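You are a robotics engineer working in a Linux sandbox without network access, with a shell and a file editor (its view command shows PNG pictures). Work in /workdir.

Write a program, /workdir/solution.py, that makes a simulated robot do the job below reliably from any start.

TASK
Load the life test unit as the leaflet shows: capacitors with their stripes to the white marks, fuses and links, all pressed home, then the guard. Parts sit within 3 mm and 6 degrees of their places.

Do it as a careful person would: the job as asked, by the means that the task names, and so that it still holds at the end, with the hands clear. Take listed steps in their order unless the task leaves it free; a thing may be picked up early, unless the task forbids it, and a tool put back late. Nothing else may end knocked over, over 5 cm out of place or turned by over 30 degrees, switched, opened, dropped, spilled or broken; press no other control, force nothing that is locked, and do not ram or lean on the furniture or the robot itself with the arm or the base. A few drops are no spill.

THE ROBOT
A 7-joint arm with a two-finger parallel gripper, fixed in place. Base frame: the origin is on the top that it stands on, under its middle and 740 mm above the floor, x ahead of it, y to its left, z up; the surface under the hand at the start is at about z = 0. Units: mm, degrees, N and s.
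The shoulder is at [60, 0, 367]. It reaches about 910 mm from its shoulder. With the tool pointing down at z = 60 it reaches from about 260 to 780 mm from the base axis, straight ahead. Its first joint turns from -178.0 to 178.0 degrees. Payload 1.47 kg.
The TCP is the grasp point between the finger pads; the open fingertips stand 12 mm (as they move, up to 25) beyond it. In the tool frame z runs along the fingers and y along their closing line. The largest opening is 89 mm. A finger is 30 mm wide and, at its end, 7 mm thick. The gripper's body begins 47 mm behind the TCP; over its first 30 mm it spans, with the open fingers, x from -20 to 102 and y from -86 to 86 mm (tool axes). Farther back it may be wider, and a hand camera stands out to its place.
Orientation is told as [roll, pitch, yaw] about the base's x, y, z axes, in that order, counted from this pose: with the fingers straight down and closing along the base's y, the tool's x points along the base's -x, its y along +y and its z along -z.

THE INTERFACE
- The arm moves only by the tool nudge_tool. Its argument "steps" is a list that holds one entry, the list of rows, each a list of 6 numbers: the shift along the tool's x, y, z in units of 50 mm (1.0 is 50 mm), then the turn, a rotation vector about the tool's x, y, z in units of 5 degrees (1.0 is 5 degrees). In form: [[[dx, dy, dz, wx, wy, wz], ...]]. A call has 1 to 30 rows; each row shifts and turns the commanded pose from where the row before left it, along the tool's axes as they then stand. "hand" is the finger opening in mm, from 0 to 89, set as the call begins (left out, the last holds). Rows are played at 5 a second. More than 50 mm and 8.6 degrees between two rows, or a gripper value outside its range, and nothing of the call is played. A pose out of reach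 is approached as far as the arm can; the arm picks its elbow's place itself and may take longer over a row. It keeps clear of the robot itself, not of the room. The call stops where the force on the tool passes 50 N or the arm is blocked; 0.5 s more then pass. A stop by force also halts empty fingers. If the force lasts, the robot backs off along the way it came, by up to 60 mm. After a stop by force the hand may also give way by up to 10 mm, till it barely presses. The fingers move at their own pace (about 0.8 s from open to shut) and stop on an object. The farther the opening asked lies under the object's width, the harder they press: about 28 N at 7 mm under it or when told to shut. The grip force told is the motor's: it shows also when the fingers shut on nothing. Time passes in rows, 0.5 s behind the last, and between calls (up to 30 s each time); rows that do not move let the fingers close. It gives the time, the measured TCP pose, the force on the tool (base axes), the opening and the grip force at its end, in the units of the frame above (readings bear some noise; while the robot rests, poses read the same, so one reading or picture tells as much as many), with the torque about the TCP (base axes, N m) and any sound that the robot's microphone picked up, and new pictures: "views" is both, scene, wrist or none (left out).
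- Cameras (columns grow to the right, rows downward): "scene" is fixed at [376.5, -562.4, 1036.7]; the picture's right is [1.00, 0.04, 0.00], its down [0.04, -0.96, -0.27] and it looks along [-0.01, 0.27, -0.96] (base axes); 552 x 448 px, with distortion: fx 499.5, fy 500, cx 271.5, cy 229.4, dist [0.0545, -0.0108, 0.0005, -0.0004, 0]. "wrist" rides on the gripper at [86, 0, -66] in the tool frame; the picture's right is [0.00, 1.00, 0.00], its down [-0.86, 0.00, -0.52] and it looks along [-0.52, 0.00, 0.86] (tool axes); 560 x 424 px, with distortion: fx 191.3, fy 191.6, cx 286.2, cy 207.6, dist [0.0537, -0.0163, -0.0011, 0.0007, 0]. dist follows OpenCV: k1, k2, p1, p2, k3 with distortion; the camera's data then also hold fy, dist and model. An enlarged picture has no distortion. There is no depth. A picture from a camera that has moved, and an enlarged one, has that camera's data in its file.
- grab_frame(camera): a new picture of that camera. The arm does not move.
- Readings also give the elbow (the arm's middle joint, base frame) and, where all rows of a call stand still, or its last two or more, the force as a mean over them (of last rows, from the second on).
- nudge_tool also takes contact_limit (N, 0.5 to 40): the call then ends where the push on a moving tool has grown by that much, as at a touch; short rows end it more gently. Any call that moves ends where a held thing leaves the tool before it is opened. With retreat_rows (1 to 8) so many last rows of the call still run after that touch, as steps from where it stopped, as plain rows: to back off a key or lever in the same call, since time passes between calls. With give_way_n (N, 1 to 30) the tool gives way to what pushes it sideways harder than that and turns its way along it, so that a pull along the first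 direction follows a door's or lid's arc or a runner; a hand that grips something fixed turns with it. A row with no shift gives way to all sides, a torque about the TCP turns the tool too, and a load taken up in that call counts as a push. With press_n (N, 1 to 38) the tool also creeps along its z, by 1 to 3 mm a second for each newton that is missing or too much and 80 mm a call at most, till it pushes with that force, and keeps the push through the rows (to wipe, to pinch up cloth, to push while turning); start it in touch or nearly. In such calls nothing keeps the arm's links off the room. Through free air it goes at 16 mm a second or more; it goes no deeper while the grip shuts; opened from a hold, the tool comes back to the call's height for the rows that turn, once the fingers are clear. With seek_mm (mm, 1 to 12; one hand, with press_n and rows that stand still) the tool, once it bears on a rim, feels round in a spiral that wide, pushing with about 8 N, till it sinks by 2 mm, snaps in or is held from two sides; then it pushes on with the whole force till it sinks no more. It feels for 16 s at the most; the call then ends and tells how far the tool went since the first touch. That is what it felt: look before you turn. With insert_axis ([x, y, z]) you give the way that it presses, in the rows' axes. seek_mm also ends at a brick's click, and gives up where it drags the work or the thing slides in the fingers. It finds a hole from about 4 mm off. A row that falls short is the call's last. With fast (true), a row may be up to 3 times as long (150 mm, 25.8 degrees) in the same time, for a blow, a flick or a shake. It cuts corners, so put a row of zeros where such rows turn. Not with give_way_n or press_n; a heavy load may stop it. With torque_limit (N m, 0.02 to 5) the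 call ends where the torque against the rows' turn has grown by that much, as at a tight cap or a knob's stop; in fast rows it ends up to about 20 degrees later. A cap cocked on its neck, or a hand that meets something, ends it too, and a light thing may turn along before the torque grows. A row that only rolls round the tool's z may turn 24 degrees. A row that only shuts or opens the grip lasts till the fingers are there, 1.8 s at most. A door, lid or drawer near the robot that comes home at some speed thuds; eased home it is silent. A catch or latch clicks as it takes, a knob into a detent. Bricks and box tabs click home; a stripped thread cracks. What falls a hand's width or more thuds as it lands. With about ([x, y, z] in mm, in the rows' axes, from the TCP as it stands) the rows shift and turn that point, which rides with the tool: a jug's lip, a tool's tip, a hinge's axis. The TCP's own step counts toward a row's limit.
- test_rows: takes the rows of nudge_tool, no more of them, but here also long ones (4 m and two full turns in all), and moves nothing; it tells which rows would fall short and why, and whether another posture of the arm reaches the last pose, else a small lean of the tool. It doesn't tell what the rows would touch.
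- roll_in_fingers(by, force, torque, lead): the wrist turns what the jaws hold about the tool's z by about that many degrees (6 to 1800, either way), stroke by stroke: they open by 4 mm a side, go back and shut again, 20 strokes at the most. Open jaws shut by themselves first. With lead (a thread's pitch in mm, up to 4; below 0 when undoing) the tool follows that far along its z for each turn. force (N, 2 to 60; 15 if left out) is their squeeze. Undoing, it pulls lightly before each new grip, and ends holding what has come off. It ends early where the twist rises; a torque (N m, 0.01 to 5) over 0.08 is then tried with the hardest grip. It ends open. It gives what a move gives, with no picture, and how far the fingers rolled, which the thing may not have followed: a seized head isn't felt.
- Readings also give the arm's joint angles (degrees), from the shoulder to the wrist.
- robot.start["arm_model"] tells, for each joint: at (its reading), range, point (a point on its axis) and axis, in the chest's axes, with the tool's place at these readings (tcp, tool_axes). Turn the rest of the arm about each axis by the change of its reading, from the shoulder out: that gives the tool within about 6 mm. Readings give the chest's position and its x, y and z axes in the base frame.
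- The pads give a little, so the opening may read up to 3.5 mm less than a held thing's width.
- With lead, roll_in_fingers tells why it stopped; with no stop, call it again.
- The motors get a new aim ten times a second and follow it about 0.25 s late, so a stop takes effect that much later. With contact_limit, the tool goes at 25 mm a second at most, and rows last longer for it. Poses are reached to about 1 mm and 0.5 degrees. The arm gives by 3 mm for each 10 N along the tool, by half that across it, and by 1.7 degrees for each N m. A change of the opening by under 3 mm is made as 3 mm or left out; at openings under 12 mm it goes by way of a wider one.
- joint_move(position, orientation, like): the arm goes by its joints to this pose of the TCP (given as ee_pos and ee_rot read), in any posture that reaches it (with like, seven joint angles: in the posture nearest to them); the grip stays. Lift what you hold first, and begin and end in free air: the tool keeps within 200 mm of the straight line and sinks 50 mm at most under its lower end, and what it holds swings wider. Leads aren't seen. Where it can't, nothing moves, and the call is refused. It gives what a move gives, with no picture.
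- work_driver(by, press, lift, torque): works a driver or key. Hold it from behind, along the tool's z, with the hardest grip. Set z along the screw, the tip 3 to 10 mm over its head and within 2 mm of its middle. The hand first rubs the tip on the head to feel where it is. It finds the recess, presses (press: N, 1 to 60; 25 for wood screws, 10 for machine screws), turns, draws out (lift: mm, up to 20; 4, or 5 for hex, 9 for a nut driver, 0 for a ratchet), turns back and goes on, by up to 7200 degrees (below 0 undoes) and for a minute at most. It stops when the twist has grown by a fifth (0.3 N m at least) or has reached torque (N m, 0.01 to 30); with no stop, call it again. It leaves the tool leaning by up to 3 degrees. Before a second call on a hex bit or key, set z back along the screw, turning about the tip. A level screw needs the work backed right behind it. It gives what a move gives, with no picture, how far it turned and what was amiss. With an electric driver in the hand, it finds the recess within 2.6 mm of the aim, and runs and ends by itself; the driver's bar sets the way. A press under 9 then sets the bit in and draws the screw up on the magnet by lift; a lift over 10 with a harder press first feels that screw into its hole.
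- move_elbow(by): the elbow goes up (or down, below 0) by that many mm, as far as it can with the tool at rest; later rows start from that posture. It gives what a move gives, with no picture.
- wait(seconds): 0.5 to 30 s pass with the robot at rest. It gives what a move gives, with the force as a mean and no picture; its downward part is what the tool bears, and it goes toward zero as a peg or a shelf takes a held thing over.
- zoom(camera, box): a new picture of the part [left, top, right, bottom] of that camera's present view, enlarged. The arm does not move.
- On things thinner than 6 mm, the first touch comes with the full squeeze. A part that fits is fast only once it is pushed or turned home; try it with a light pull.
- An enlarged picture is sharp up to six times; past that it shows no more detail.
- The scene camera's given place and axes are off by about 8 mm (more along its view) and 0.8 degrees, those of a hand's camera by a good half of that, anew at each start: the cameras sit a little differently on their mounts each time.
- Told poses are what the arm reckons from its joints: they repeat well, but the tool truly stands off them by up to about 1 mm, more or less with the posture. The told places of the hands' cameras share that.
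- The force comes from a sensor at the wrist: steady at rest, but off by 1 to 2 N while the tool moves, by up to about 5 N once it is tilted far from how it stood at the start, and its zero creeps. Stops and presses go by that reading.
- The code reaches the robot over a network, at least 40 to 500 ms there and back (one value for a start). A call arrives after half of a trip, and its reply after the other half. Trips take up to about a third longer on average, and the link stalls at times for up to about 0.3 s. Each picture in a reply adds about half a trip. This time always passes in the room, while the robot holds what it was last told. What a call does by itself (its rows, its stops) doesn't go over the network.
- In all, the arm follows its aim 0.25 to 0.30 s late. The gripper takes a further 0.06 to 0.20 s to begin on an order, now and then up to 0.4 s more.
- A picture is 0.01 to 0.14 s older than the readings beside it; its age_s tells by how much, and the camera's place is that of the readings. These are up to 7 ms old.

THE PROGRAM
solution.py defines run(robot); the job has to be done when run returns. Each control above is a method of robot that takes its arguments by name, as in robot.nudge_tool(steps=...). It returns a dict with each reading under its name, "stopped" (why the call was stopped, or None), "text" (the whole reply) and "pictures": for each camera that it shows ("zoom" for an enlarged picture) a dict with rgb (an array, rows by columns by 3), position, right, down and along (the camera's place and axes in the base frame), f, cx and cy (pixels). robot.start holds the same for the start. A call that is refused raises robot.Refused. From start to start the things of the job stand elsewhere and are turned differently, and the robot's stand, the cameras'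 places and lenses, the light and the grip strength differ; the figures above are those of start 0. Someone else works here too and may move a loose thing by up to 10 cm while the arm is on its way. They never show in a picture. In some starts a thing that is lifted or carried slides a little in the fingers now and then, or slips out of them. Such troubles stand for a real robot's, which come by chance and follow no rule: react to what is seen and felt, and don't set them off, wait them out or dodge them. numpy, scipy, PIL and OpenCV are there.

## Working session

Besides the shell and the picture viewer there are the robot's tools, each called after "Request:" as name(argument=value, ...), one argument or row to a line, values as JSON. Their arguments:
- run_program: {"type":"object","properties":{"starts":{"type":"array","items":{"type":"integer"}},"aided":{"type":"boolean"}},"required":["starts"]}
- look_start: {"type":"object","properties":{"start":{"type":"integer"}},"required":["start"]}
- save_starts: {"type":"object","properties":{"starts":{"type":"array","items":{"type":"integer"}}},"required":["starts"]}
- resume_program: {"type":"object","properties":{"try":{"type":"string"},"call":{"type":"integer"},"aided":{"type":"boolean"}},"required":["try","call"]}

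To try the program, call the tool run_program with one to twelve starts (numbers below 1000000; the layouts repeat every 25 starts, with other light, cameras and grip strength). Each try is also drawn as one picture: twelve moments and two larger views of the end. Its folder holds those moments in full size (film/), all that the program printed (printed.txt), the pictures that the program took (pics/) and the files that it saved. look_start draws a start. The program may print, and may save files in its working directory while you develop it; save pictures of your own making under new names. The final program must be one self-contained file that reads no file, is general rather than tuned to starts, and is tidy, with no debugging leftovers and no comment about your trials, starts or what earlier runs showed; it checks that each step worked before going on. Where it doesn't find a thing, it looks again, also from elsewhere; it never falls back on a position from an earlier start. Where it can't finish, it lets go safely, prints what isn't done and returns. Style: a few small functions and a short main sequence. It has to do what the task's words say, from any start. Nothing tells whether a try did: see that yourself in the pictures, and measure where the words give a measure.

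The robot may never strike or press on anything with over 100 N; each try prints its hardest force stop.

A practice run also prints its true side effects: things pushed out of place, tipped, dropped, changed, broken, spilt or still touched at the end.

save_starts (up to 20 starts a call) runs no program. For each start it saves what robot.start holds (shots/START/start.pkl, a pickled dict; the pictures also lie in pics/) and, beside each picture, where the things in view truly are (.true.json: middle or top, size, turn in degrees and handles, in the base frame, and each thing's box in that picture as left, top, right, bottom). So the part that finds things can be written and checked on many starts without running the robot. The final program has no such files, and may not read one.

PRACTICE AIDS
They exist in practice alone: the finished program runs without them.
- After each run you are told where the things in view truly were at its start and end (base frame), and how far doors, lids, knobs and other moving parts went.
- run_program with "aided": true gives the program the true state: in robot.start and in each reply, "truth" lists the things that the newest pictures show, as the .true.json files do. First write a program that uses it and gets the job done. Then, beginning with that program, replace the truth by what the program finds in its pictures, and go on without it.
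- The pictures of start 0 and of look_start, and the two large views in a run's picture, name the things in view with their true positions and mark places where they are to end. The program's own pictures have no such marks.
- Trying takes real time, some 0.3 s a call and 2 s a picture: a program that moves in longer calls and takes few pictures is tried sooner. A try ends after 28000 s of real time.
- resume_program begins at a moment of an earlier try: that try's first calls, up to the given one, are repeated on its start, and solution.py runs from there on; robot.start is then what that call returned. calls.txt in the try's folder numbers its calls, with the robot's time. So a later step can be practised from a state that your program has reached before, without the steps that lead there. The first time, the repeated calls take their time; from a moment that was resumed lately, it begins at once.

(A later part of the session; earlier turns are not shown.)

Request:
run_program(
  starts=[0,100],
  aided=true,
)

```text
start 0: the program crashed; ended at 18 s after 12 calls; force stops 0; side effects: none; picture: runs/028_start0/film.png
truly, at the start (base frame, mm): life test unit middle [393.0, -300.0, 30.0], turned -45.0 degrees; clear guard middle [646.0, -391.0, 48.0], turned -45.0 degrees; blue test capacitor middle [181.0, -202.0, 27.0], turned -11.0 degrees; brown test capacitor middle [326.0, -159.0, 25.0], turned -70.0 degrees; blue test capacitor middle [426.0, -32.0, 21.0], turned 34.0 degrees; brown test capacitor middle [243.0, -205.0, 25.0], turned -45.0 degrees; blue test capacitor middle [198.0, -60.0, 27.0], turned -148.0 degrees; brown test capacitor middle [305.0, -10.0, 25.0], turned 174.0 degrees; yellow plug-in fuse middle [526.0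, -432.0, 30.0], turned 107.0 degrees; red plug-in fuse middle [336.0, -438.0, 10.0], turned -47.0 degrees; orange plug-in fuse middle [514.0, -571.0, 17.0], turned -137.0 degrees; white link plug middle [452.0, -152.0, 18.0], turned -175.0 degrees; white link plug middle [537.0, -588.0, 18.0], turned 21.0 degrees; leaflet middle [604.0, -23.0, 133.0], turned -45.0 degrees; life test kit board middle [414.0, -279.0, 13.0], turned -45.0 degrees; red banana plug middle [217.0, 69.0, 6.0], turned -45.0 degrees
truly, at the end (base frame, mm): life test unit middle [393.0, -300.0, 30.0], turned -45.0 degrees; clear guard middle [646.0, -391.0, 48.0], turned -45.0 degrees; blue test capacitor middle [181.0, -202.0, 27.0], turned -11.0 degrees; brown test capacitor middle [326.0, -159.0, 25.0], turned -70.0 degrees; blue test capacitor middle [426.0, -32.0, 21.0], turned 34.0 degrees; brown test capacitor middle [243.0, -205.0, 25.0], turned -45.0 degrees; blue test capacitor middle [198.0, -60.0, 27.0], turned -148.0 degrees; brown test capacitor middle [305.0, -10.0, 25.0], turned 174.0 degrees; yellow plug-in fuse middle [526.0, -432.0, 30.0], turned 107.0 degrees; red plug-in fuse middle [336.0, -438.0, 10.0], turned -47.0 degrees; orange plug-in fuse middle [514.0, -571.0, 17.0], turned -137.0 degrees; white link plug middle [452.0, -152.0, 18.0], turned -175.0 degrees; white link plug middle [537.0, -588.0, 18.0], turned 21.0 degrees; life test kit board middle [414.0, -279.0, 13.0], turned -45.0 degrees; black banana plug middle [762.0, -476.0, 6.0], turned -45.0 degrees; leaflet middle [604.0, -23.0, 133.0], turned -45.0 degrees
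Traceback (most recent call last):
  File "solution.py", line 2003, in run
    try: _run(robot)
         ~~~~^^^^^^^
  File "solution.py", line 2052, in _run
    part=b.loose(YELLOW)[0]; b.remeasure(part)
                             ~~~~~~~~~~~^^^^^^
  File "solution.py", line 1327, in remeasure
    part.pose = self.measure(part.kind, part.place)
                ~~~~~~~~~~~~^^^^^^^^^^^^^^^^^^^^^^^
  File "solution.py", line 1323, in measure
    raise Setback(f"no {name_of(kind)} is there")
<run_path>.Setback: no yellow fuse is there

start 100: the program ran to its end; ended at 67 s after 49 calls; force stops 0; side effects: none; picture: runs/028_start100/film.png
truly, at the start (base frame, mm): life test unit middle [392.0, -301.0, 30.0], turned -45.0 degrees; clear guard middle [646.0, -391.0, 48.0], turned -45.0 degrees; blue test capacitor middle [181.0, -202.0, 27.0], turned -11.0 degrees; brown test capacitor middle [326.0, -159.0, 25.0], turned -70.0 degrees; blue test capacitor middle [426.0, -32.0, 21.0], turned 34.0 degrees; brown test capacitor middle [243.0, -205.0, 25.0], turned -46.0 degrees; blue test capacitor middle [197.0, -60.0, 27.0], turned -148.0 degrees; brown test capacitor middle [305.0, -10.0, 25.0], turned 174.0 degrees; yellow plug-in fuse middle [525.0, -432.0, 30.0], turned 107.0 degrees; red plug-in fuse middle [336.0, -438.0, 10.0], turned -47.0 degrees; orange plug-in fuse middle [514.0, -571.0, 17.0], turned -137.0 degrees; white link plug middle [452.0, -152.0, 18.0], turned -175.0 degrees; white link plug middle [537.0, -588.0, 18.0], turned 21.0 degrees; life test kit board middle [414.0, -279.0, 13.0], turned -45.0 degrees
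truly, at the end (base frame, mm): life test unit middle [395.0, -295.0, 30.0], turned -44.0 degrees; clear guard middle [648.0, -383.0, 48.0], turned -44.0 degrees; brown test capacitor middle [327.0, -156.0, 25.0], turned -70.0 degrees; blue test capacitor middle [426.0, -32.0, 21.0], turned 34.0 degrees; blue test capacitor middle [197.0, -57.0, 27.0], turned -147.0 degrees; yellow plug-in fuse middle [523.0, -413.0, 29.0], turned 135.0 degrees; red plug-in fuse middle [332.0, -441.0, 5.0], turned -44.0 degrees; orange plug-in fuse middle [520.0, -564.0, 17.0], turned -136.0 degrees; white link plug middle [452.0, -146.0, 18.0], turned -174.0 degrees; white link plug middle [543.0, -581.0, 18.0], turned 22.0 degrees; life test kit board middle [415.0, -274.0, 13.0], turned -44.0 degrees; black banana plug middle [762.0, -476.0, 6.0], turned -45.0 degrees; black banana plug middle [790.0, -504.0, 6.0], turned -45.0 degrees; green banana plug middle [822.0, -536.0, 6.0], turned -45.0 degrees; green banana plug middle [850.0, -564.0, 6.0], turned -45.0 degrees; black test lead middle [885.0, -382.0, 3.0]
```

```bash
cd /workdir; for s in 100 0; do sed -n '/MOVE/,$p' runs/028_start$s/log.txt | cut -c1-220; done
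```

```text
t18 c11 cpu10  MOVE A 8.80 14.81
t35 c18 cpu10  grip [0.4 1.  3.9] [0. 0. 0.] -0.00 [ 2.3  0.1 -0.7] [ 0.24 -0.64  0.09] 9.20 [([523.0, -432.0, 30.0], 107.0, 2), ([412.0, -280.0, 13.0], -45.0, 0)]
t35 c18 cpu10  pin [ 5.23 -0.95 14.88] -27.77
t38 c20 cpu10  slide [1.7 1.  3.9] [ 0.3 -2.   0. ] -0.20 [-2.3 -6.3  0.1] [0.07 0.13 0.01] 9.20 [([522.0, -431.0, 31.0], 107.0, 2), ([412.0, -279.0, 13.0], -45.0, 0)]
t40 c22 cpu10  slide [3.  1.  3.9] [ 2.4 -1.8  1.2] -0.10 [-4.6 -6.1  0.1] [ 0.31 -0.25  0.04] 9.20 [([523.0, -429.0, 31.0], 107.0, 2), ([413.0, -279.0, 13.0], -45.0, 0)]
t41 c24 cpu10  slide [4.3 1.  3.9] [ 4.2 -1.8  1.5] 0.00 [-3.7 -5.5 -6.1] [ 0.23 -0.27  0.05] 8.80 [([523.0, -427.0, 32.0], 107.0, 2), ([414.0, -278.0, 13.0], -45.0, 0)]
t43 c26 cpu10  slide [5.6 1.  3.9] [ 5.2 -1.8  1.2] 0.10 [-2.7 -5.5 -0.2] [ 0.14 -0.41  0.11] 9.20 [([523.0, -426.0, 32.0], 107.0, 2), ([414.0, -278.0, 13.0], -45.0, 0)]
t46 c28 cpu10  slide [6.9 1.  3.9] [ 6.4 -1.9  1.3] 0.10 [-2.3 -4.7 -2. ] [ 0.32 -0.3   0.05] 8.80 [([523.0, -425.0, 33.0], 107.0, 2), ([415.0, -278.0, 13.0], -45.0, 0)]
t47 c30 cpu10  turn [7.1 1.4 3.9] [6.9 2.4 0.3] 4.30 [ 1.3 -0.2 -5.8] [ 0.   -0.76 -0.34] 9.50 [([527.0, -422.0, 33.0], 109.0, 0), ([418.0, -276.0, 13.0], -44.0, 0)]
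t49 c32 cpu10  turn [7.2 1.8 3.9] [8.6 2.6 4.7] 8.70 [-0.2  2.5 -4.2] [-0.15  0.16 -0.48] 11.20 [([527.0, -422.0, 33.0], 109.0, 1), ([418.0, -276.0, 13.0], -44.0, 0)]
t51 c34 cpu10  turn [7.2 2.2 3.9] [10.2  2.7  5.5] 13.30 [ 4.9  2.2 -4.3] [-0.46  0.18 -0.48] 11.90 [([527.0, -422.0, 33.0], 109.0, 1), ([418.0, -276.0, 13.0], -44.0, 0)]
t53 c36 cpu10  turn [7.2 2.6 3.9] [11.3  2.5  6.4] 17.90 [ 6.1  2.1 -4.4] [-0.62  0.11 -0.46] 12.90 [([527.0, -422.0, 33.0], 109.0, 3), ([418.0, -276.0, 13.0], -44.0, 0)]
t55 c38 cpu10  turn [7.2 3.  3.9] [11.8  2.6  7.6] 22.20 [ 4.9  1.3 -1.1] [-0.04  0.01 -0.35] 13.30 [([527.0, -422.0, 33.0], 108.0, 6), ([418.0, -276.0, 13.0], -44.0, 0)]
t57 c40 cpu10  turn [7.2 3.5 3.9] [12.7  2.8  8.1] 27.30 [ 4.1  1.7 -0.3] [ 0.11 -0.02 -0.27] 13.30 [([526.0, -421.0, 33.0], 108.0, 8), ([418.0, -276.0, 13.0], -44.0, 0)]
t59 c42 cpu10  lift [7.2 3.5 6.1] [13.4  2.2 11.8] 27.30 [ 6.2 -0.1  0.6] [-0.16 -0.08 -0.22] 11.90 [([526.0, -421.0, 33.0], 108.0, 10), ([418.0, -276.0, 13.0], -44.0, 0)]
t61 c44 cpu10  lift [7.2 3.5 8.3] [10.8  1.2  8.6] 27.40 [ 6.9 -1.3 -2.8] [-0.2   0.01 -0.14] 11.20 [([522.0, -418.0, 34.0], 106.0, 23), ([417.0, -275.0, 13.0], -44.0, 0)]
t63 c45 cpu10  STOPPED nudge_tool stopped in row 1: the held thing left the tool; the commanded pose is now the measured one
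t66 c48 cpu10  end [ 9.9  1.7 41.1] [ 9.3  2.  40.5] 27.80 [-0.1  0.2 -0.3] [-0.03  0.   -0.01] 0.00 [([523.0, -413.0, 29.0], 135.0, 0), ([415.0, -274.0, 13.0], -44.0, 0)]
t66 c49 cpu10 [003] pic
t66 c49 cpu10  END wall 128.91
```

```bash
cd /workdir; ls; wc -l src/*.py; cat dev/mk.sh; cat dev/note.py; cat dev/res.py
```

```text
dev
pics
runs
shots
solution.py
src
start0
  130 src/a_geometry.py
   79 src/b_things.py
  259 src/c_arm.py
  139 src/d_camera.py
  214 src/e_bench.py
  239 src/f_fit.py
  155 src/g_plan.py
  162 src/h_bench.py
  322 src/i_work.py
  233 src/j_job.py
 1932 total
#!/bin/bash
cd /workdir; cat src/[a-y]_*.py "$@" > solution.py; date
import time as _time, pickle as _pickle, traceback as _tb
np.set_printoptions(precision=2,suppress=True,linewidth=200)
_N={'n':0,'hand':None}
def _overlay(view,kind,T,size=240,span=62):
    e=Evidence(view,kind,T[:3,3]); _,_,px,run=e.outline(T[None]); c=view.project(T[:3,3]); k=size/(span*e.scale)
    M=np.array([[k,0,size/2-k*c[0]],[0,k,size/2-k*c[1]]]); im=cv2.warpAffine(np.clip(view.rgb,0,255).astype('u1'),M,(size,size),flags=cv2.INTER_AREA)
    for p,r in zip(px,run):
        a,b=((p+s*r-c)*k+size/2 for s in (-.25,.25)); cv2.line(im,tuple(np.round(np.clip(a,-999,999)*16).astype(int)),tuple(np.round(np.clip(b,-999,999)*16).astype(int)),(0,255,0),1,cv2.LINE_AA,4)
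    return im
def _fmt(a):
    if isinstance(a,Kind): return name_of(a)
    if isinstance(a,Fit): return f"at {a.pose[:3,3].round(1)} z{a.pose[:3,2].round(2)} sup {np.round(a.support,2)} col {np.round(a.colour,2)} mar {a.margin:.0f}"
    if isinstance(a,Socket): return f"socket{SOCKETS.index(a)}"
    if isinstance(a,(float,np.floating)): return f"{a:.2f}"
    if isinstance(a,np.ndarray) and a.shape==(4,4): return str(untwist(a).round(1))
    return str(a)
def note(*a):
    views=[v for x in a if isinstance(x,list) for v in x if isinstance(v,View)]
    a=[x for x in a if not(isinstance(x,list) and x and isinstance(x[0],View))]; tag=''
    if views:
        _N['n']+=1; tag=f"[{_N['n']:03d}]"; kind=[x for x in a if isinstance(x,Kind)]; fit=[x for x in a if isinstance(x,Fit)]
        im=np.hstack([_overlay(v,kind[0],fit[0].pose) if fit else np.clip(v.rgb,0,255).astype('u1') for v in views]).copy()
        cv2.putText(im,f"{_N['n']} {a[0]}",(2,12),0,.42,(255,0,255),1,cv2.LINE_AA); cv2.imwrite(f"n{_N['n']:03d}.jpg",im[...,::-1])
    h=_N['hand']; kind=[x for x in a if isinstance(x,Kind)]; fit=[x for x in a if isinstance(x,Fit)]
    if kind and fit and _N.get('truth'):
        k=kind[0]; T=fit[0].pose; c=apply(T,[(0,0,-k.pin_length/2 if k is not GUARD else -24.5)])[0]
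        ts=[t for t in _N['truth'] if k.family in t['name'] and (k.colour in t['name'] or k is GUARD)]
        if ts:
            t=min(ts,key=lambda t:norm(c-t['centre'])); a.append(f"| err {(c-t['centre']).round(1)} tilt {t['tilt']} yaw {t['yaw']:.0f}/{heading(T):.0f}")
    with open('log.txt','a') as f: f.write(f"t{h.reading['time']:.0f} c{_N.get('calls',0)} cpu{_time.process_time():.0f} {tag} "+' '.join(map(_fmt,a))+'\n')
_init,_call=Hand.__init__,Hand.call
def _i(self,robot): _init(self,robot); _N['hand']=self
def _c(self,control,**k):
    _N['calls']=_N.get('calls',0)+1
    r=_call(self,control,**k)
    if r.get('truth'): _N['truth']=r['truth']
    if 'sound' in r['text'] or 'thud' in r['text'] or 'click' in r['text'].replace("brick's click",''): note('SOUND',[l for l in r['text'].split('\n') if 'sound' in l or 'thud' in l or 'click' in l])
    if r.get('stopped') and 'as much as was asked' not in r['stopped']: note('STOPPED',control,r['stopped'][:150])
    return r
Hand.__init__,Hand.call=_i,_c

_persist=persist
def persist(worker,step,*a,**k):
    b,e=worker.bench,worker.eye; tag=str(SOCKETS.index(a[0])) if a else step.__name__
    if not _N.get('saved'): _N['saved']=1; _pickle.dump({k:v for k,v in worker.hand.robot.start.items()},open('start.pkl','wb'))
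    if b.unit is not None:
        _pickle.dump(dict(mount=e.mount,gains=e.gains,unit=b.unit,kit=b.kit,leaf=b.leaflet,level=b.level,parts=[(tuple(p.kind),p.pose) for p in b.parts],filled=[SOCKETS.index(s) for s in b.filled],calls=_N['calls']),open(f'state{tag}.pkl','wb'))
    note('=====',tag,'call',_N.get('calls',0))
    return _persist(worker,step,*a,**k)
import builtins as _b
def print(*a): note('PRINT',*a); (a[0]!='Setback:') and _b.print(*a)

class Cap(Exception): pass
def probe(hand,way):
    f0=hand.rest(); aim=hand.aim
    hand.step(pose(p=-1.8*way)@aim); d=hand.wrench-f0; F,M=d[:3],d[3:]
    hand.step(aim); R=hand.pose[:3,:3]
    return f"PROBE F{(F@R).round(1)} r{((np.cross(F,M)*1000/max(F@F,.1))@R).round(0)} up{(UP@R).round(2)} q{hand.joints.round()}"
_rec=recover
def recover(worker):
    _N['setbacks']=_N.get('setbacks',0)+1
    if _N['setbacks']>_N.get('most',4): worker.back_off(); raise Cap('setbacks')
    _rec(worker)
_c2=Hand.call
def _c3(self,control,**k):
    if self.reading['time']-self.robot.start['time']>_N.get('limit',2400) and not _N.get('t0'): raise Cap('time')
    return _c2(self,control,**k)
Hand.call=_c3
_run=run
def run(robot):
    try: _run(robot)
    except Cap as c: print('CAP',c)
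    note('END wall',_time.time()-_T0)
_T0=_time.time()
def restore(robot,d,s):
    S=_pickle.load(open(d,'rb')); st=_pickle.load(open(f'/workdir/shots/{s}/start.pkl','rb')); now=robot.start
    class R:
        start=st
        def __getattr__(self,n): return getattr(robot,n)
    hand=Hand(R()); eye=Eye(hand); b=Bench(hand,eye); hand.rest(); hand.aim=hand.pose
    eye.mount,eye.gains,b.unit,b.kit,b.leaflet=S['mount'],S['gains'],S['unit'],S['kit'],S['leaf']
    b.parts=[Part([k for k in KINDS if k[:2]==t[:2]][0],T) for t,T in S['parts']]
    b.filled=[SOCKETS[i] for i in S.get('filled',[])]
    return hand,eye,b
def truth(hand,name,near):
    T=[t for t in hand.call('grab_frame',camera='scene')['truth'] if name in t['name']]
    T=min(T,key=lambda t:norm(np.array(t['centre'])-near)) if T else None
    note('TRUTH',T and {k:T[k] for k in('centre','yaw','tilt','foot_top_z')})
def shot(eye,P,span,tag): note(tag,[eye.snap(P,span)])
def steps_down(hand,n,d,limit=36,way=-UP):
    for i in range(n):
        r=hand.call('nudge_tool',steps=[[list(way@hand.pose[:3,:3]*d/50)+[0,0,0]]+[[0]*6]*2])
        note('  step',hand.pose[:3,3].round(2),np.round(r['ft_force'],1),r['width'],r['stopped'],r.get('sound',''), 'click' in r['text'])
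        if abs(r['ft_force'][2])>limit or r['stopped']: break
def restore2(robot,d,state):
    S=_pickle.load(open(f'/workdir/runs/{d}/state{state}.pkl','rb')); st=_pickle.load(open(f'/workdir/runs/{d}/start.pkl','rb'))
    class R:
        start=st
        def __getattr__(self,n): return getattr(robot,n)
    hand=Hand(R()); eye=Eye(hand); b=Bench(hand,eye); _N['t0']=1; _N['saved']=1; hand.rest(); hand.aim=hand.pose
    eye.mount,eye.gains,b.unit,b.kit,b.leaflet,b.level=S['mount'],S['gains'],S['unit'],S['kit'],S['leaf'],S.get('level',0.)
    b.parts=[Part([k for k in KINDS if k[:2]==t[:2]][0],T) for t,T in S['parts']]
    b.filled=[SOCKETS[i] for i in S.get('filled',[])]
    return hand,eye,b
```

```bash
cd /workdir; cat src/a_geometry.py src/b_things.py src/c_arm.py
```

```text
"""Load the life test unit: capacitors, fuses, links, then the guard.

All lengths are in mm. Poses are 4 x 4 matrices; most helpers also take stacks of them.
"""
from collections import namedtuple
from contextlib import suppress
from copy import copy
from functools import cache

import cv2
import numpy as np
from scipy.optimize import least_squares
from scipy.spatial import ConvexHull
from scipy.spatial.transform import Rotation


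class Setback(Exception):
    """A step did not work; the caller may look again and try anew."""


class Moved(Setback):
    """The part is not quite where it was measured."""


# ---------------------------------------------------------------- poses and solids

DOWN = np.diag([-1.0, 1.0, -1.0])
UP = np.array([0.0, 0.0, 1.0])
RANDOM = np.random.default_rng(0)


def pose(R=np.eye(3), p=(0, 0, 0)):
    R, p = np.asarray(R, float), np.asarray(p, float)
    T = np.zeros(np.broadcast_shapes(R.shape[:-2], p.shape[:-1]) + (4, 4))
    T[..., :3, :3], T[..., :3, 3], T[..., 3, 3] = R, p, 1
    return T


def shift(x=0.0, y=0.0, z=0.0):
    return pose(p=np.stack(np.broadcast_arrays(x, y, z), -1))


def rotation(vector):
    vector = np.asarray(vector, float)
    return Rotation.from_rotvec(vector.reshape(-1, 3)).as_matrix().reshape(vector.shape + (3,))


def turn(axis, degrees):
    return pose(rotation(np.radians(degrees)[..., None] * np.eye(3)["xyz".index(axis)]))


def twist(v):
    """The pose for a shift (mm) and a rotation vector (degrees)."""
    return pose(rotation(np.radians(v[..., 3:])), v[..., :3])


def untwist(T):
    vector = Rotation.from_matrix(T[..., :3, :3].reshape(-1, 3, 3)).as_rotvec(degrees=True)
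    return np.concatenate([T[..., :3, 3], vector.reshape(T.shape[:-2] + (3,))], -1)


def inverse(T):
    R = np.swapaxes(T[..., :3, :3], -1, -2)
    return pose(R, -(R @ T[..., :3, 3:])[..., 0])


def apply(T, points):
    """Carry n x 3 points by one pose, or by each of a stack of poses."""
    return np.asarray(points, float) @ np.swapaxes(T[..., :3, :3], -1, -2) + T[..., None, :3, 3]


def flat(x, y, yaw, z=0.0):
    return shift(x, y, z) @ turn("z", yaw)


def heading(T):
    return np.degrees(np.arctan2(T[..., 1, 0], T[..., 0, 0]))


def norm(v):
    return np.sqrt((np.asarray(v, float) ** 2).sum(-1))


def ramp(values, zero, one):
    return np.clip((values - zero) / (one - zero), 0, 1).astype(np.float32)


def apart(A, B):
    """Distance (mm) and angle (degrees) between two poses."""
    d = untwist(inverse(A) @ B)
    return norm(d[..., :3]), norm(d[..., 3:])


def grid(*axes):
    return np.stack(np.meshgrid(*axes, indexing="ij"), -1).reshape(-1, len(axes)).astype(float)


def circle(radius, z, degrees=np.arange(0, 360, 11.25)):
    a = np.radians(degrees)
    return np.c_[radius * np.sin(a), -radius * np.cos(a), z + 0 * a]


Solid = namedtuple("Solid", "pose half round")


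def block(frame, x, y, length, width, low, high, round=False):
    """An upright box, or a cylinder, in the given frame."""
    return Solid(frame @ shift(x, y, (low + high) / 2), np.array([length, width, high - low]) / 2, round)


def distance(solid, points):
    q = (points - solid.pose[:3, 3]) @ solid.pose[:3, :3]
    if solid.round:
        q = np.stack([np.hypot(q[..., 0], q[..., 1]), q[..., 2]], -1)
    q = np.abs(q) - solid.half[int(solid.round):]
    return norm(np.maximum(q, 0)) + np.minimum(q.max(-1), 0)


def clearance(centres, radii, solids, far=40.0):
    """The least gap between each set of spheres and the solids, counted up to `far`."""
    sets = centres.reshape((-1,) + centres.shape[-2:])
    gap = np.full(len(sets), far)
    middle = sets.mean(1)
    reach = (norm(sets - middle[:, None]) + radii).max(1)
    for solid in solids:
        near = np.flatnonzero(distance(solid, middle) - reach < gap)
        gap[near] = np.minimum(gap[near], (distance(solid, sets[near]) - radii).min(-1))
    return gap.reshape(centres.shape[:-2])


# ---------------------------------------------------------------- the things of the job

# A part's frame lies in the middle of its body: z up as fitted, x across, the stripe towards -y.
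Kind = namedtuple("Kind", "colour family size pin_length bevel")
BLUE = Kind("blue", "capacitor", (30, 30, 40), 6, 1.3)
BROWN = Kind("brown", "capacitor", (25, 25, 32), 6, 1.3)
YELLOW = Kind("yellow", "fuse", (28.8, 8.8, 20.8), 11.2, 1.0)
RED = Kind("red", "fuse", (28.8, 8.8, 20.8), 11.2, 1.0)
ORANGE = Kind("orange", "fuse", (28.8, 8.8, 20.8), 11.2, 1.0)
LINK = Kind("white", "link", (30, 11.2, 22), 12, 2.0)
GUARD = Kind("red", "guard", (50, 13, 23), 0, 1.3)
KINDS = [GUARD, BLUE, BROWN, YELLOW, RED, ORANGE, LINK]

# The sockets in the leaflet's order: kind, place on the unit, height of the seat above the table.
Socket = namedtuple("Socket", "kind x y z")
SOCKETS = [Socket(BLUE, -58, 56, 36), Socket(BROWN, 0, 56, 36), Socket(BLUE, 58, 56, 36),
           Socket(BROWN, -58, 6, 36), Socket(BLUE, 0, 6, 36), Socket(BROWN, 58, 6, 36),
           Socket(YELLOW, -58, -48, 42), Socket(RED, 0, -48, 42), Socket(ORANGE, 58, -48, 42),
           Socket(LINK, -29, -82, 42), Socket(LINK, 29, -82, 42)]
BOARD_TOP, PCB_TOP, COLLAR_TOP, TAB_TOP, RING_TOP, SLOT_TOP = 12.0, 36.0, 47.0, 47.0, 20.0, 25.0
RINGS = [(-295, -30, 32), (-235, -30, 27), (-175, -30, 32), (-295, 60, 27), (-235, 60, 32), (-175, 60, 27)]
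SLOTS = [(175, -25, 36, 13), (235, -25, 36, 13), (295, -25, 36, 13), (190, -80, 35, 16), (260, -80, 35, 16)]
GUARD_DROP, GUARD_Y = 60.5, 31
LEAFLET_SIZE, LEAFLET_LEAN = (420, 305), 30

ROOM = [block(np.eye(4), 0, 0, 4000, 4000, -200, 0)]
CLUTTER = [block(np.eye(4), 0, 0, 4000, 4000, -200, 62)]
STAND = [block(np.eye(4), 0, 45, 280, 352, 75, 100), block(np.eye(4), 0, 0, 214, 214, 0, 75, True),
         block(np.eye(4), 60, 0, 130, 130, 100, 420, True), block(np.eye(4), -80, 165, 110, 110, 100, 1500, True)]


def name_of(kind):
    return f"{kind.colour} {kind.family}" if kind.family in ("capacitor", "fuse") else kind.family


def kit_solids(kit):
    return ([block(kit, 0, 0, 700, 320, 0, BOARD_TOP)]
            + [block(kit, x, y, d, d, 0, RING_TOP, True) for x, y, d in RINGS]
            + [block(kit, x, y, a, b, 0, SLOT_TOP) for x, y, a, b in SLOTS])


def unit_solids(unit):
    solids = [block(unit, 0, 0, 230, 200, 0, PCB_TOP)]
    for kind, x, y, z in SOCKETS:
        if kind.family == "capacitor":
            solids.append(block(unit, x, y, kind.size[0] + 8, kind.size[0] + 8, 0, COLLAR_TOP, True))
        else:
            solids.append(block(unit, x, y, 37, 18, 0, z))
    for sx, sy in grid([-1, 1], [-1, 1]):
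        solids += [block(unit, 84 * sx, GUARD_Y + 56.5 * sy, 17, 6, 0, TAB_TOP),
                   block(unit, 98 * sx, GUARD_Y + 40 * sy, 6, 17, 0, TAB_TOP)]
    return solids


def leaflet_solids(foot):
    """`foot` lies at the middle of the leaflet's lower edge, with y towards its back."""
    width, height = LEAFLET_SIZE
    return [block(foot @ turn("x", -LEAFLET_LEAN), 0, 60, width + 20, 126, -20, height + 8)]


def part_solids(kind, T):
    width, depth, height = kind.size
    if kind is GUARD:
        return [block(T, 0, 0, width, depth, -12, 12), block(T, 0, 0, 190, 108, -GUARD_DROP, -11)]
    pins = (12, 12) if kind.family == "capacitor" else (24, 4)
    return [block(T, 0, 0, width, depth, -height / 2, height / 2, kind.family == "capacitor"),
            block(T, 0, 0, *pins, -height / 2 - kind.pin_length, -height / 2)]


def seat(unit, socket):
    """The pose of a part that is pressed home in this socket."""
    return unit @ shift(socket.x, socket.y, socket.z + socket.kind.size[2] / 2)


def guard_seats(unit):
    """The poses of the guard's handle, either way round, when it stands between its tabs."""
    return unit @ flat(0, GUARD_Y, np.array([0, 180]), PCB_TOP + GUARD_DROP)


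# ---------------------------------------------------------------- the arm and its hand

def fingertip(opening):
    """How far the fingertips stand beyond the TCP; they swing on 55 mm links."""
    return np.sqrt(55.0 ** 2 - (opening / 2 - 9) ** 2) - 29.3


def finger_spheres(opening, shut_to=None):
    """Spheres (x, y, z, radius) that cover both fingers while they shut from one opening to another."""
    spheres = []
    for width in {opening, opening if shut_to is None else shut_to}:
        pad = [(x, y, z, 1.5) for x, y, z in grid(np.linspace(-14.5, 14.5, 7), [1.5, 5.5], [-1.5, -6])]
        back = [(x, 7, z, 7) for x, z in grid([-9, 0, 9], [-17, -26, -35, -46])]
        edge = [(x, y, z, 2) for x, y, z in grid([-14, 14], [2, 12], [-12, -19, -27, -37])]
        link = [(0, 14 + 7.5 * i, -47 - 6.5 * i, 8) for i in range(5)]
        finger = np.array(pad + back + edge + link) + [0, width / 2, fingertip(width), 0]
        spheres += [finger, finger * [1, -1, 1, 1]]
    return np.concatenate(spheres)


PALM = np.array([(x * (14 + 0.12 * (-59 - z)), y, z, 13) for x, y, z in
                 grid([-1, 1], [-39, -20, 0, 20, 39], [-59, -78, -98, -120, -142])]
                + [(-47, y, z, 8) for y, z in grid([-9, 9], [-87, -98, -110])]
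                + [(0, 0, -168, 48), (0, -44, -162, 12), (93, 0, -84, 21), (72, 0, -101, 9), (57, 0, -113, 9)])


def hand_spheres(opening, shut_to=None):
    return np.concatenate([finger_spheres(opening, shut_to), PALM])


def gap_of(spheres, T, solids):
    return clearance(apply(T, spheres[:, :3]), spheres[:, 3], solids)


class Arm:
    """Kinematics from robot.start['arm_model']; joint angles are in degrees."""

    def __init__(self, start):
        model = start["arm_model"]
        chest = pose(np.transpose(start["chest axes"]), start["chest position"])
        self.zero, self.limits = np.array(model["at"]), np.array(model["range"]).T
        self.points = apply(chest, model["point"])
        self.axes = np.array(model["axis"]) @ chest[:3, :3].T
        self.axes /= norm(self.axes)[:, None]
        self.tool = tool_pose(start)
        shoulder, _, _, elbow, wrist, _, flange = self.points
        fore = self.axes[4] * np.sign(self.axes[4] @ (elbow - wrist))
        back = self.axes[6] * np.sign(self.axes[6] @ (flange - self.tool[:3, 3]))
        self.links = ([(2, shoulder + (elbow - shoulder) * s, 65) for s in (0.45, 0.7, 1)]
                      + [(3, (elbow + wrist + 240 * fore) / 2, 62)]
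                      + [(4, wrist + s * fore, 50) for s in (240, 180, 120, 60)] + [(4, wrist, 52)]
                      + [(5, flange + s * back, 47) for s in (50, 90, 125)] + [(4, wrist - 62 * self.axes[5], 44)])
        self.radii = np.array([link[2] for link in self.links], float)

    def chain(self, q):
        """The motion of each link since the start, for a stack of postures."""
        R = rotation(np.radians(q - self.zero)[..., None] * self.axes)
        steps = pose(R, self.points - (R @ self.points[..., None])[..., 0])
        for i in range(1, 7):
            steps[:, i] = steps[:, i - 1] @ steps[:, i]
        return steps

    def forward(self, q):
        return self.chain(q)[:, 6] @ self.tool

    def solve(self, targets, q, rounds=45):
        """Damped least squares from the postures q; also tells which of them arrived."""
        q = np.array(q, float)
        low, high = self.limits[0] + 5, self.limits[1] - 5
        low[3], high[3] = 24, 167
        for step in range(rounds + 1):
            chain = self.chain(q)
            T = chain[:, 6] @ self.tool
            spin = untwist(targets @ inverse(T))[:, 3:]
            error = np.concatenate([targets[..., :3, 3] - T[:, :3, 3], 4 * spin], 1)
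            if step == rounds or norm(error).max() < 0.1:
                break
            axes = (chain[..., :3, :3] @ self.axes[..., None])[..., 0]
            points = (chain[..., :3, :3] @ self.points[..., None])[..., 0] + chain[..., :3, 3]
            J = np.concatenate([np.radians(np.cross(axes, T[:, None, :3, 3] - points)), 4 * axes], 2)
            J[((q <= low) & ((J @ error[..., None])[..., 0] < 0)) | ((q >= high) & ((J @ error[..., None])[..., 0] > 0))] = 0
            change = (J @ np.linalg.solve(np.swapaxes(J, 1, 2) @ J + 0.05 * np.eye(6), error[..., None]))[..., 0]
            q += change / np.maximum(1, np.abs(change).max(1, keepdims=True) / 25)
            if step < rounds // 2 and rounds > 20:
                q[:, ::2] = (q[:, ::2] + 180) % 360 - 180
                q[:, 1::2] = np.clip(q[:, 1::2], low[1::2], high[1::2])
            else:
                q = np.clip(q, low, high)
        return q, norm(error) < 1.0

    def room(self, q, solids):
        """The least gap between the arm's links and the solids, its stand or its own hand."""
        chain = self.chain(q)
        centres = np.stack([apply(chain[:, i], [c])[:, 0] for i, c, _ in self.links], 1)
        palm = apply(chain[:, 6] @ self.tool, [(0, 0, -100), (93, 0, -84), (0, 0, -10), (0, 0, -230)])
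        own = norm(palm[:, :, None] - centres[:, None, :4]) - self.radii[:4] - np.array([60, 25, 50, 50])[:, None]
        camera = norm(palm[:, 1:2] - centres[:, 4:9]) - self.radii[4:9] - 22
        return np.min([clearance(centres[:, 1:], self.radii[1:], solids + STAND), own.min((1, 2)), camera.min(1)], 0)

    def postures(self, targets, solids, near):
        """For each target the handiest clear posture, and its cost (infinite where there is none)."""
        seeds = np.array([(-0.7 * a, 25, a, 105, b, c, 0) for a, b, c in
                          [(0, 0, 50), (0, 80, 70), (0, -80, 70), (0, 0, -30), (0, 0, 130),
                           (60, -40, 70), (-60, 40, 70), (0, 170, 40)]], float)
        wrist = apply(targets, [(0, 0, -250)])[:, 0] - self.points[0]
        q = np.tile(np.vstack([seeds, near]), (len(targets), 1, 1))
        q[:, :-1, 0] += np.degrees(np.arctan2(wrist[:, 1], wrist[:, 0]))[:, None]
        q, each = q.reshape(-1, 7), np.repeat(targets, q.shape[1], 0)
        q[:, 6] = (q[:, 6] + heading(inverse(self.forward(q)) @ each) + 180) % 360 - 180
        q, arrived = self.solve(each, q)
        room = self.room(q, solids)
        margin = np.minimum(q - self.limits[0], self.limits[1] - q)
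        cost = (np.abs(q - near).max(1) / 150 + np.abs(q[:, 2]) / 90 + (np.maximum(25 - margin, 0) / 12).sum(1)
                + (40 - room) / 15 + 2 * ramp(q[:, 3], 50, 20) + 3 * ramp(q[:, 3], 153, 167) + ramp(np.abs(q[:, 4]), 120, 180))
        cost = np.where(arrived & (room > 6), cost, np.inf).reshape(len(targets), -1)
        best = cost.argmin(1)
        return q.reshape(len(targets), -1, 7)[np.arange(len(targets)), best], cost.min(1)

    def gaps(self, q, spheres, solids):
        """The least gap round the arm and round the spheres that ride on its tool."""
        return np.minimum(self.room(q, solids), gap_of(spheres, self.forward(q), solids + STAND))

    def route(self, start, goal, spheres, solids):
        """Postures to pass so that straight runs of the joints keep clear; the goal comes last."""
        def gaps(q):
            return self.gaps(q, spheres, solids)

        def clear(a, b):
            steps = np.linspace(0, 1, int(np.abs(b - a).max() / 2.5) + 3)[:, None]
            q = a + (b - a) * steps
            ends = norm(self.forward(q)[:, None, :3, 3] - places)
            return (gaps(q) > np.minimum(22, (slack + 0.2 * ends).min(1))).all()

        places = self.forward(np.array([start, goal]))[:, :3, 3]
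        slack = np.minimum(gaps(np.array([start, goal])), 22) - 4
        if slack[1] < -5:
            raise Setback("the goal of the move is not in free air")
        if clear(start, goal):
            return [goal]
        ends = np.array([start, goal])
        lifted = [self.solve(shift(z=rise) @ self.forward(ends), ends, 20)[0] for rise in (60, 140, 240)]
        firsts, lasts = [start] + [q[0] for q in lifted], [goal] + [q[1] for q in lifted]
        pairs = sorted(((i, j) for i in range(4) for j in range(4)), key=sum)[1:]
        for i, j in pairs:
            if clear(firsts[i], lasts[j]) and clear(start, firsts[i]) and clear(lasts[j], goal):
                return [firsts[i]][:i] + [lasts[j]][:j] + [goal]
        vias = (start + goal) / 2 + RANDOM.normal(size=(300, 7)) * [30, 25, 30, 25, 50, 35, 20] + [0, -20, 0, -10, 0, 0, 0]
        vias = np.clip(vias, self.limits[0] + 25, self.limits[1] - 25)
        for via in vias[gaps(vias) > 39][:25]:
            ups = [next((i for i in range(4) if clear(q[i], via) and clear(q[0], q[i])), None) for q in (firsts, lasts)]
            if None not in ups:
                return [firsts[ups[0]]][:ups[0]] + [via] + [lasts[ups[1]]][:ups[1]] + [goal]
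        raise Setback("no clear way for the arm")


def tool_pose(reading):
    return pose(Rotation.from_euler("xyz", reading["ee_rot"], degrees=True).as_matrix() @ DOWN, reading["ee_pos"])


class Hand:
    """The robot's controls, in terms of poses."""

    def __init__(self, robot):
        self.robot, self.reading, self.arm = robot, robot.start, Arm(robot.start)
        self.aim, self.load = self.pose, np.zeros((0, 4))

    def call(self, control, **arguments):
        try:
            reply = getattr(self.robot, control)(**arguments)
        except self.robot.Refused as refusal:
            raise Setback(f"{control} was refused: {refusal}") from None
        if "ee_pos" in reply:
            self.reading = reply
        return reply

    @property
    def pose(self):
        return tool_pose(self.reading)

    @property
    def joints(self):
        return np.array(self.reading["joint angles"])

    @property
    def width(self):
        return self.reading["width"]

    @property
    def spheres(self):
        return np.concatenate([hand_spheres(self.width), self.load])

    @property
    def wrench(self):
        return np.r_[self.reading["ft_force"], self.reading["wrist_torque"]]

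    def rest(self):
        self.call("wait", seconds=0.5)
        return self.wrench

    def grip(self, opening):
        self.call("nudge_tool", steps=[[[0] * 6]], hand=float(opening))

    def step(self, target):
        """Move the aim a little, whatever the force, and stay there for a steady reading."""
        row = untwist(inverse(self.aim) @ target) / [50, 50, 50, 5, 5, 5]
        stopped = self.call("nudge_tool", steps=[[row.tolist()] + [[0] * 6] * 2])["stopped"]
        self.aim = self.pose if stopped else target
        return stopped

    def line(self, target, pace=20.0, **options):
        """Go straight to the target by `pace` mm a row; tells why it stopped, if it did."""
        way = untwist(inverse(self.aim) @ target)
        count = int(max(norm(way[:3]) / pace, norm(way[3:]) / 5)) + 1
        shifts = way[:3] / count @ rotation(np.radians(way[3:]) * np.arange(count)[:, None] / count)
        rows = np.c_[shifts / 50, np.tile(way[3:] / count / 5, (count, 1))].tolist()
        for first in range(0, count, 30):
            stopped = self.call("nudge_tool", steps=[rows[first:first + 30]], **options)["stopped"]
            if stopped:
                self.aim = self.pose
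                return stopped
        self.aim = target
        return None

    def travel(self, target, solids, posture=None):
        """Go by the joints to a pose in free air, round whatever is in the way."""
        if posture is None:
            (posture,), (cost,) = self.arm.postures(target[None], solids, self.joints)
            if not np.isfinite(cost):
                raise Setback("the pose is out of reach")
        for via in self.arm.route(self.joints, posture, self.spheres, solids):
            for q in self.legs(self.joints, via):
                self.swing(q, target if np.array_equal(q, posture) else None)

    def swing(self, q, target=None, splits=3):
        """One joint_move; where it is refused, the same way is tried in halves."""
        T = self.arm.forward(q[None])[0] if target is None else target
        angles = Rotation.from_matrix(T[:3, :3] @ DOWN).as_euler("xyz", degrees=True)
        try:
            reply = self.call("joint_move", position=T[:3, 3].tolist(), orientation=angles.tolist(), like=q.tolist())
        except Setback as setback:
            note("refused", setback, self.joints.round(), q.round(), self.pose, T)
            if not splits:
                raise
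            self.swing((self.joints + q) / 2, None, splits - 1)
            return self.swing(q, target, splits - 1)
        self.aim = self.pose if reply["stopped"] else T
        if reply["stopped"]:
            raise Setback(f"the arm was stopped on its way: {reply['stopped']}")

    def legs(self, a, b):
        """Split a run of the joints till each piece is nearly straight, as joint_move wants it."""
        steps = np.linspace(0, 1, 11)[:, None]
        way = self.arm.forward(a + (b - a) * steps)[:, :3, 3]
        bulge = norm(way - (way[0] + (way[-1] - way[0]) * steps)).max()
        if bulge < 130 and way[:, 2].min() > min(way[0, 2], way[-1, 2]) - 30:
            return [b]
        return self.legs(a, (a + b) / 2) + self.legs((a + b) / 2, b)
```

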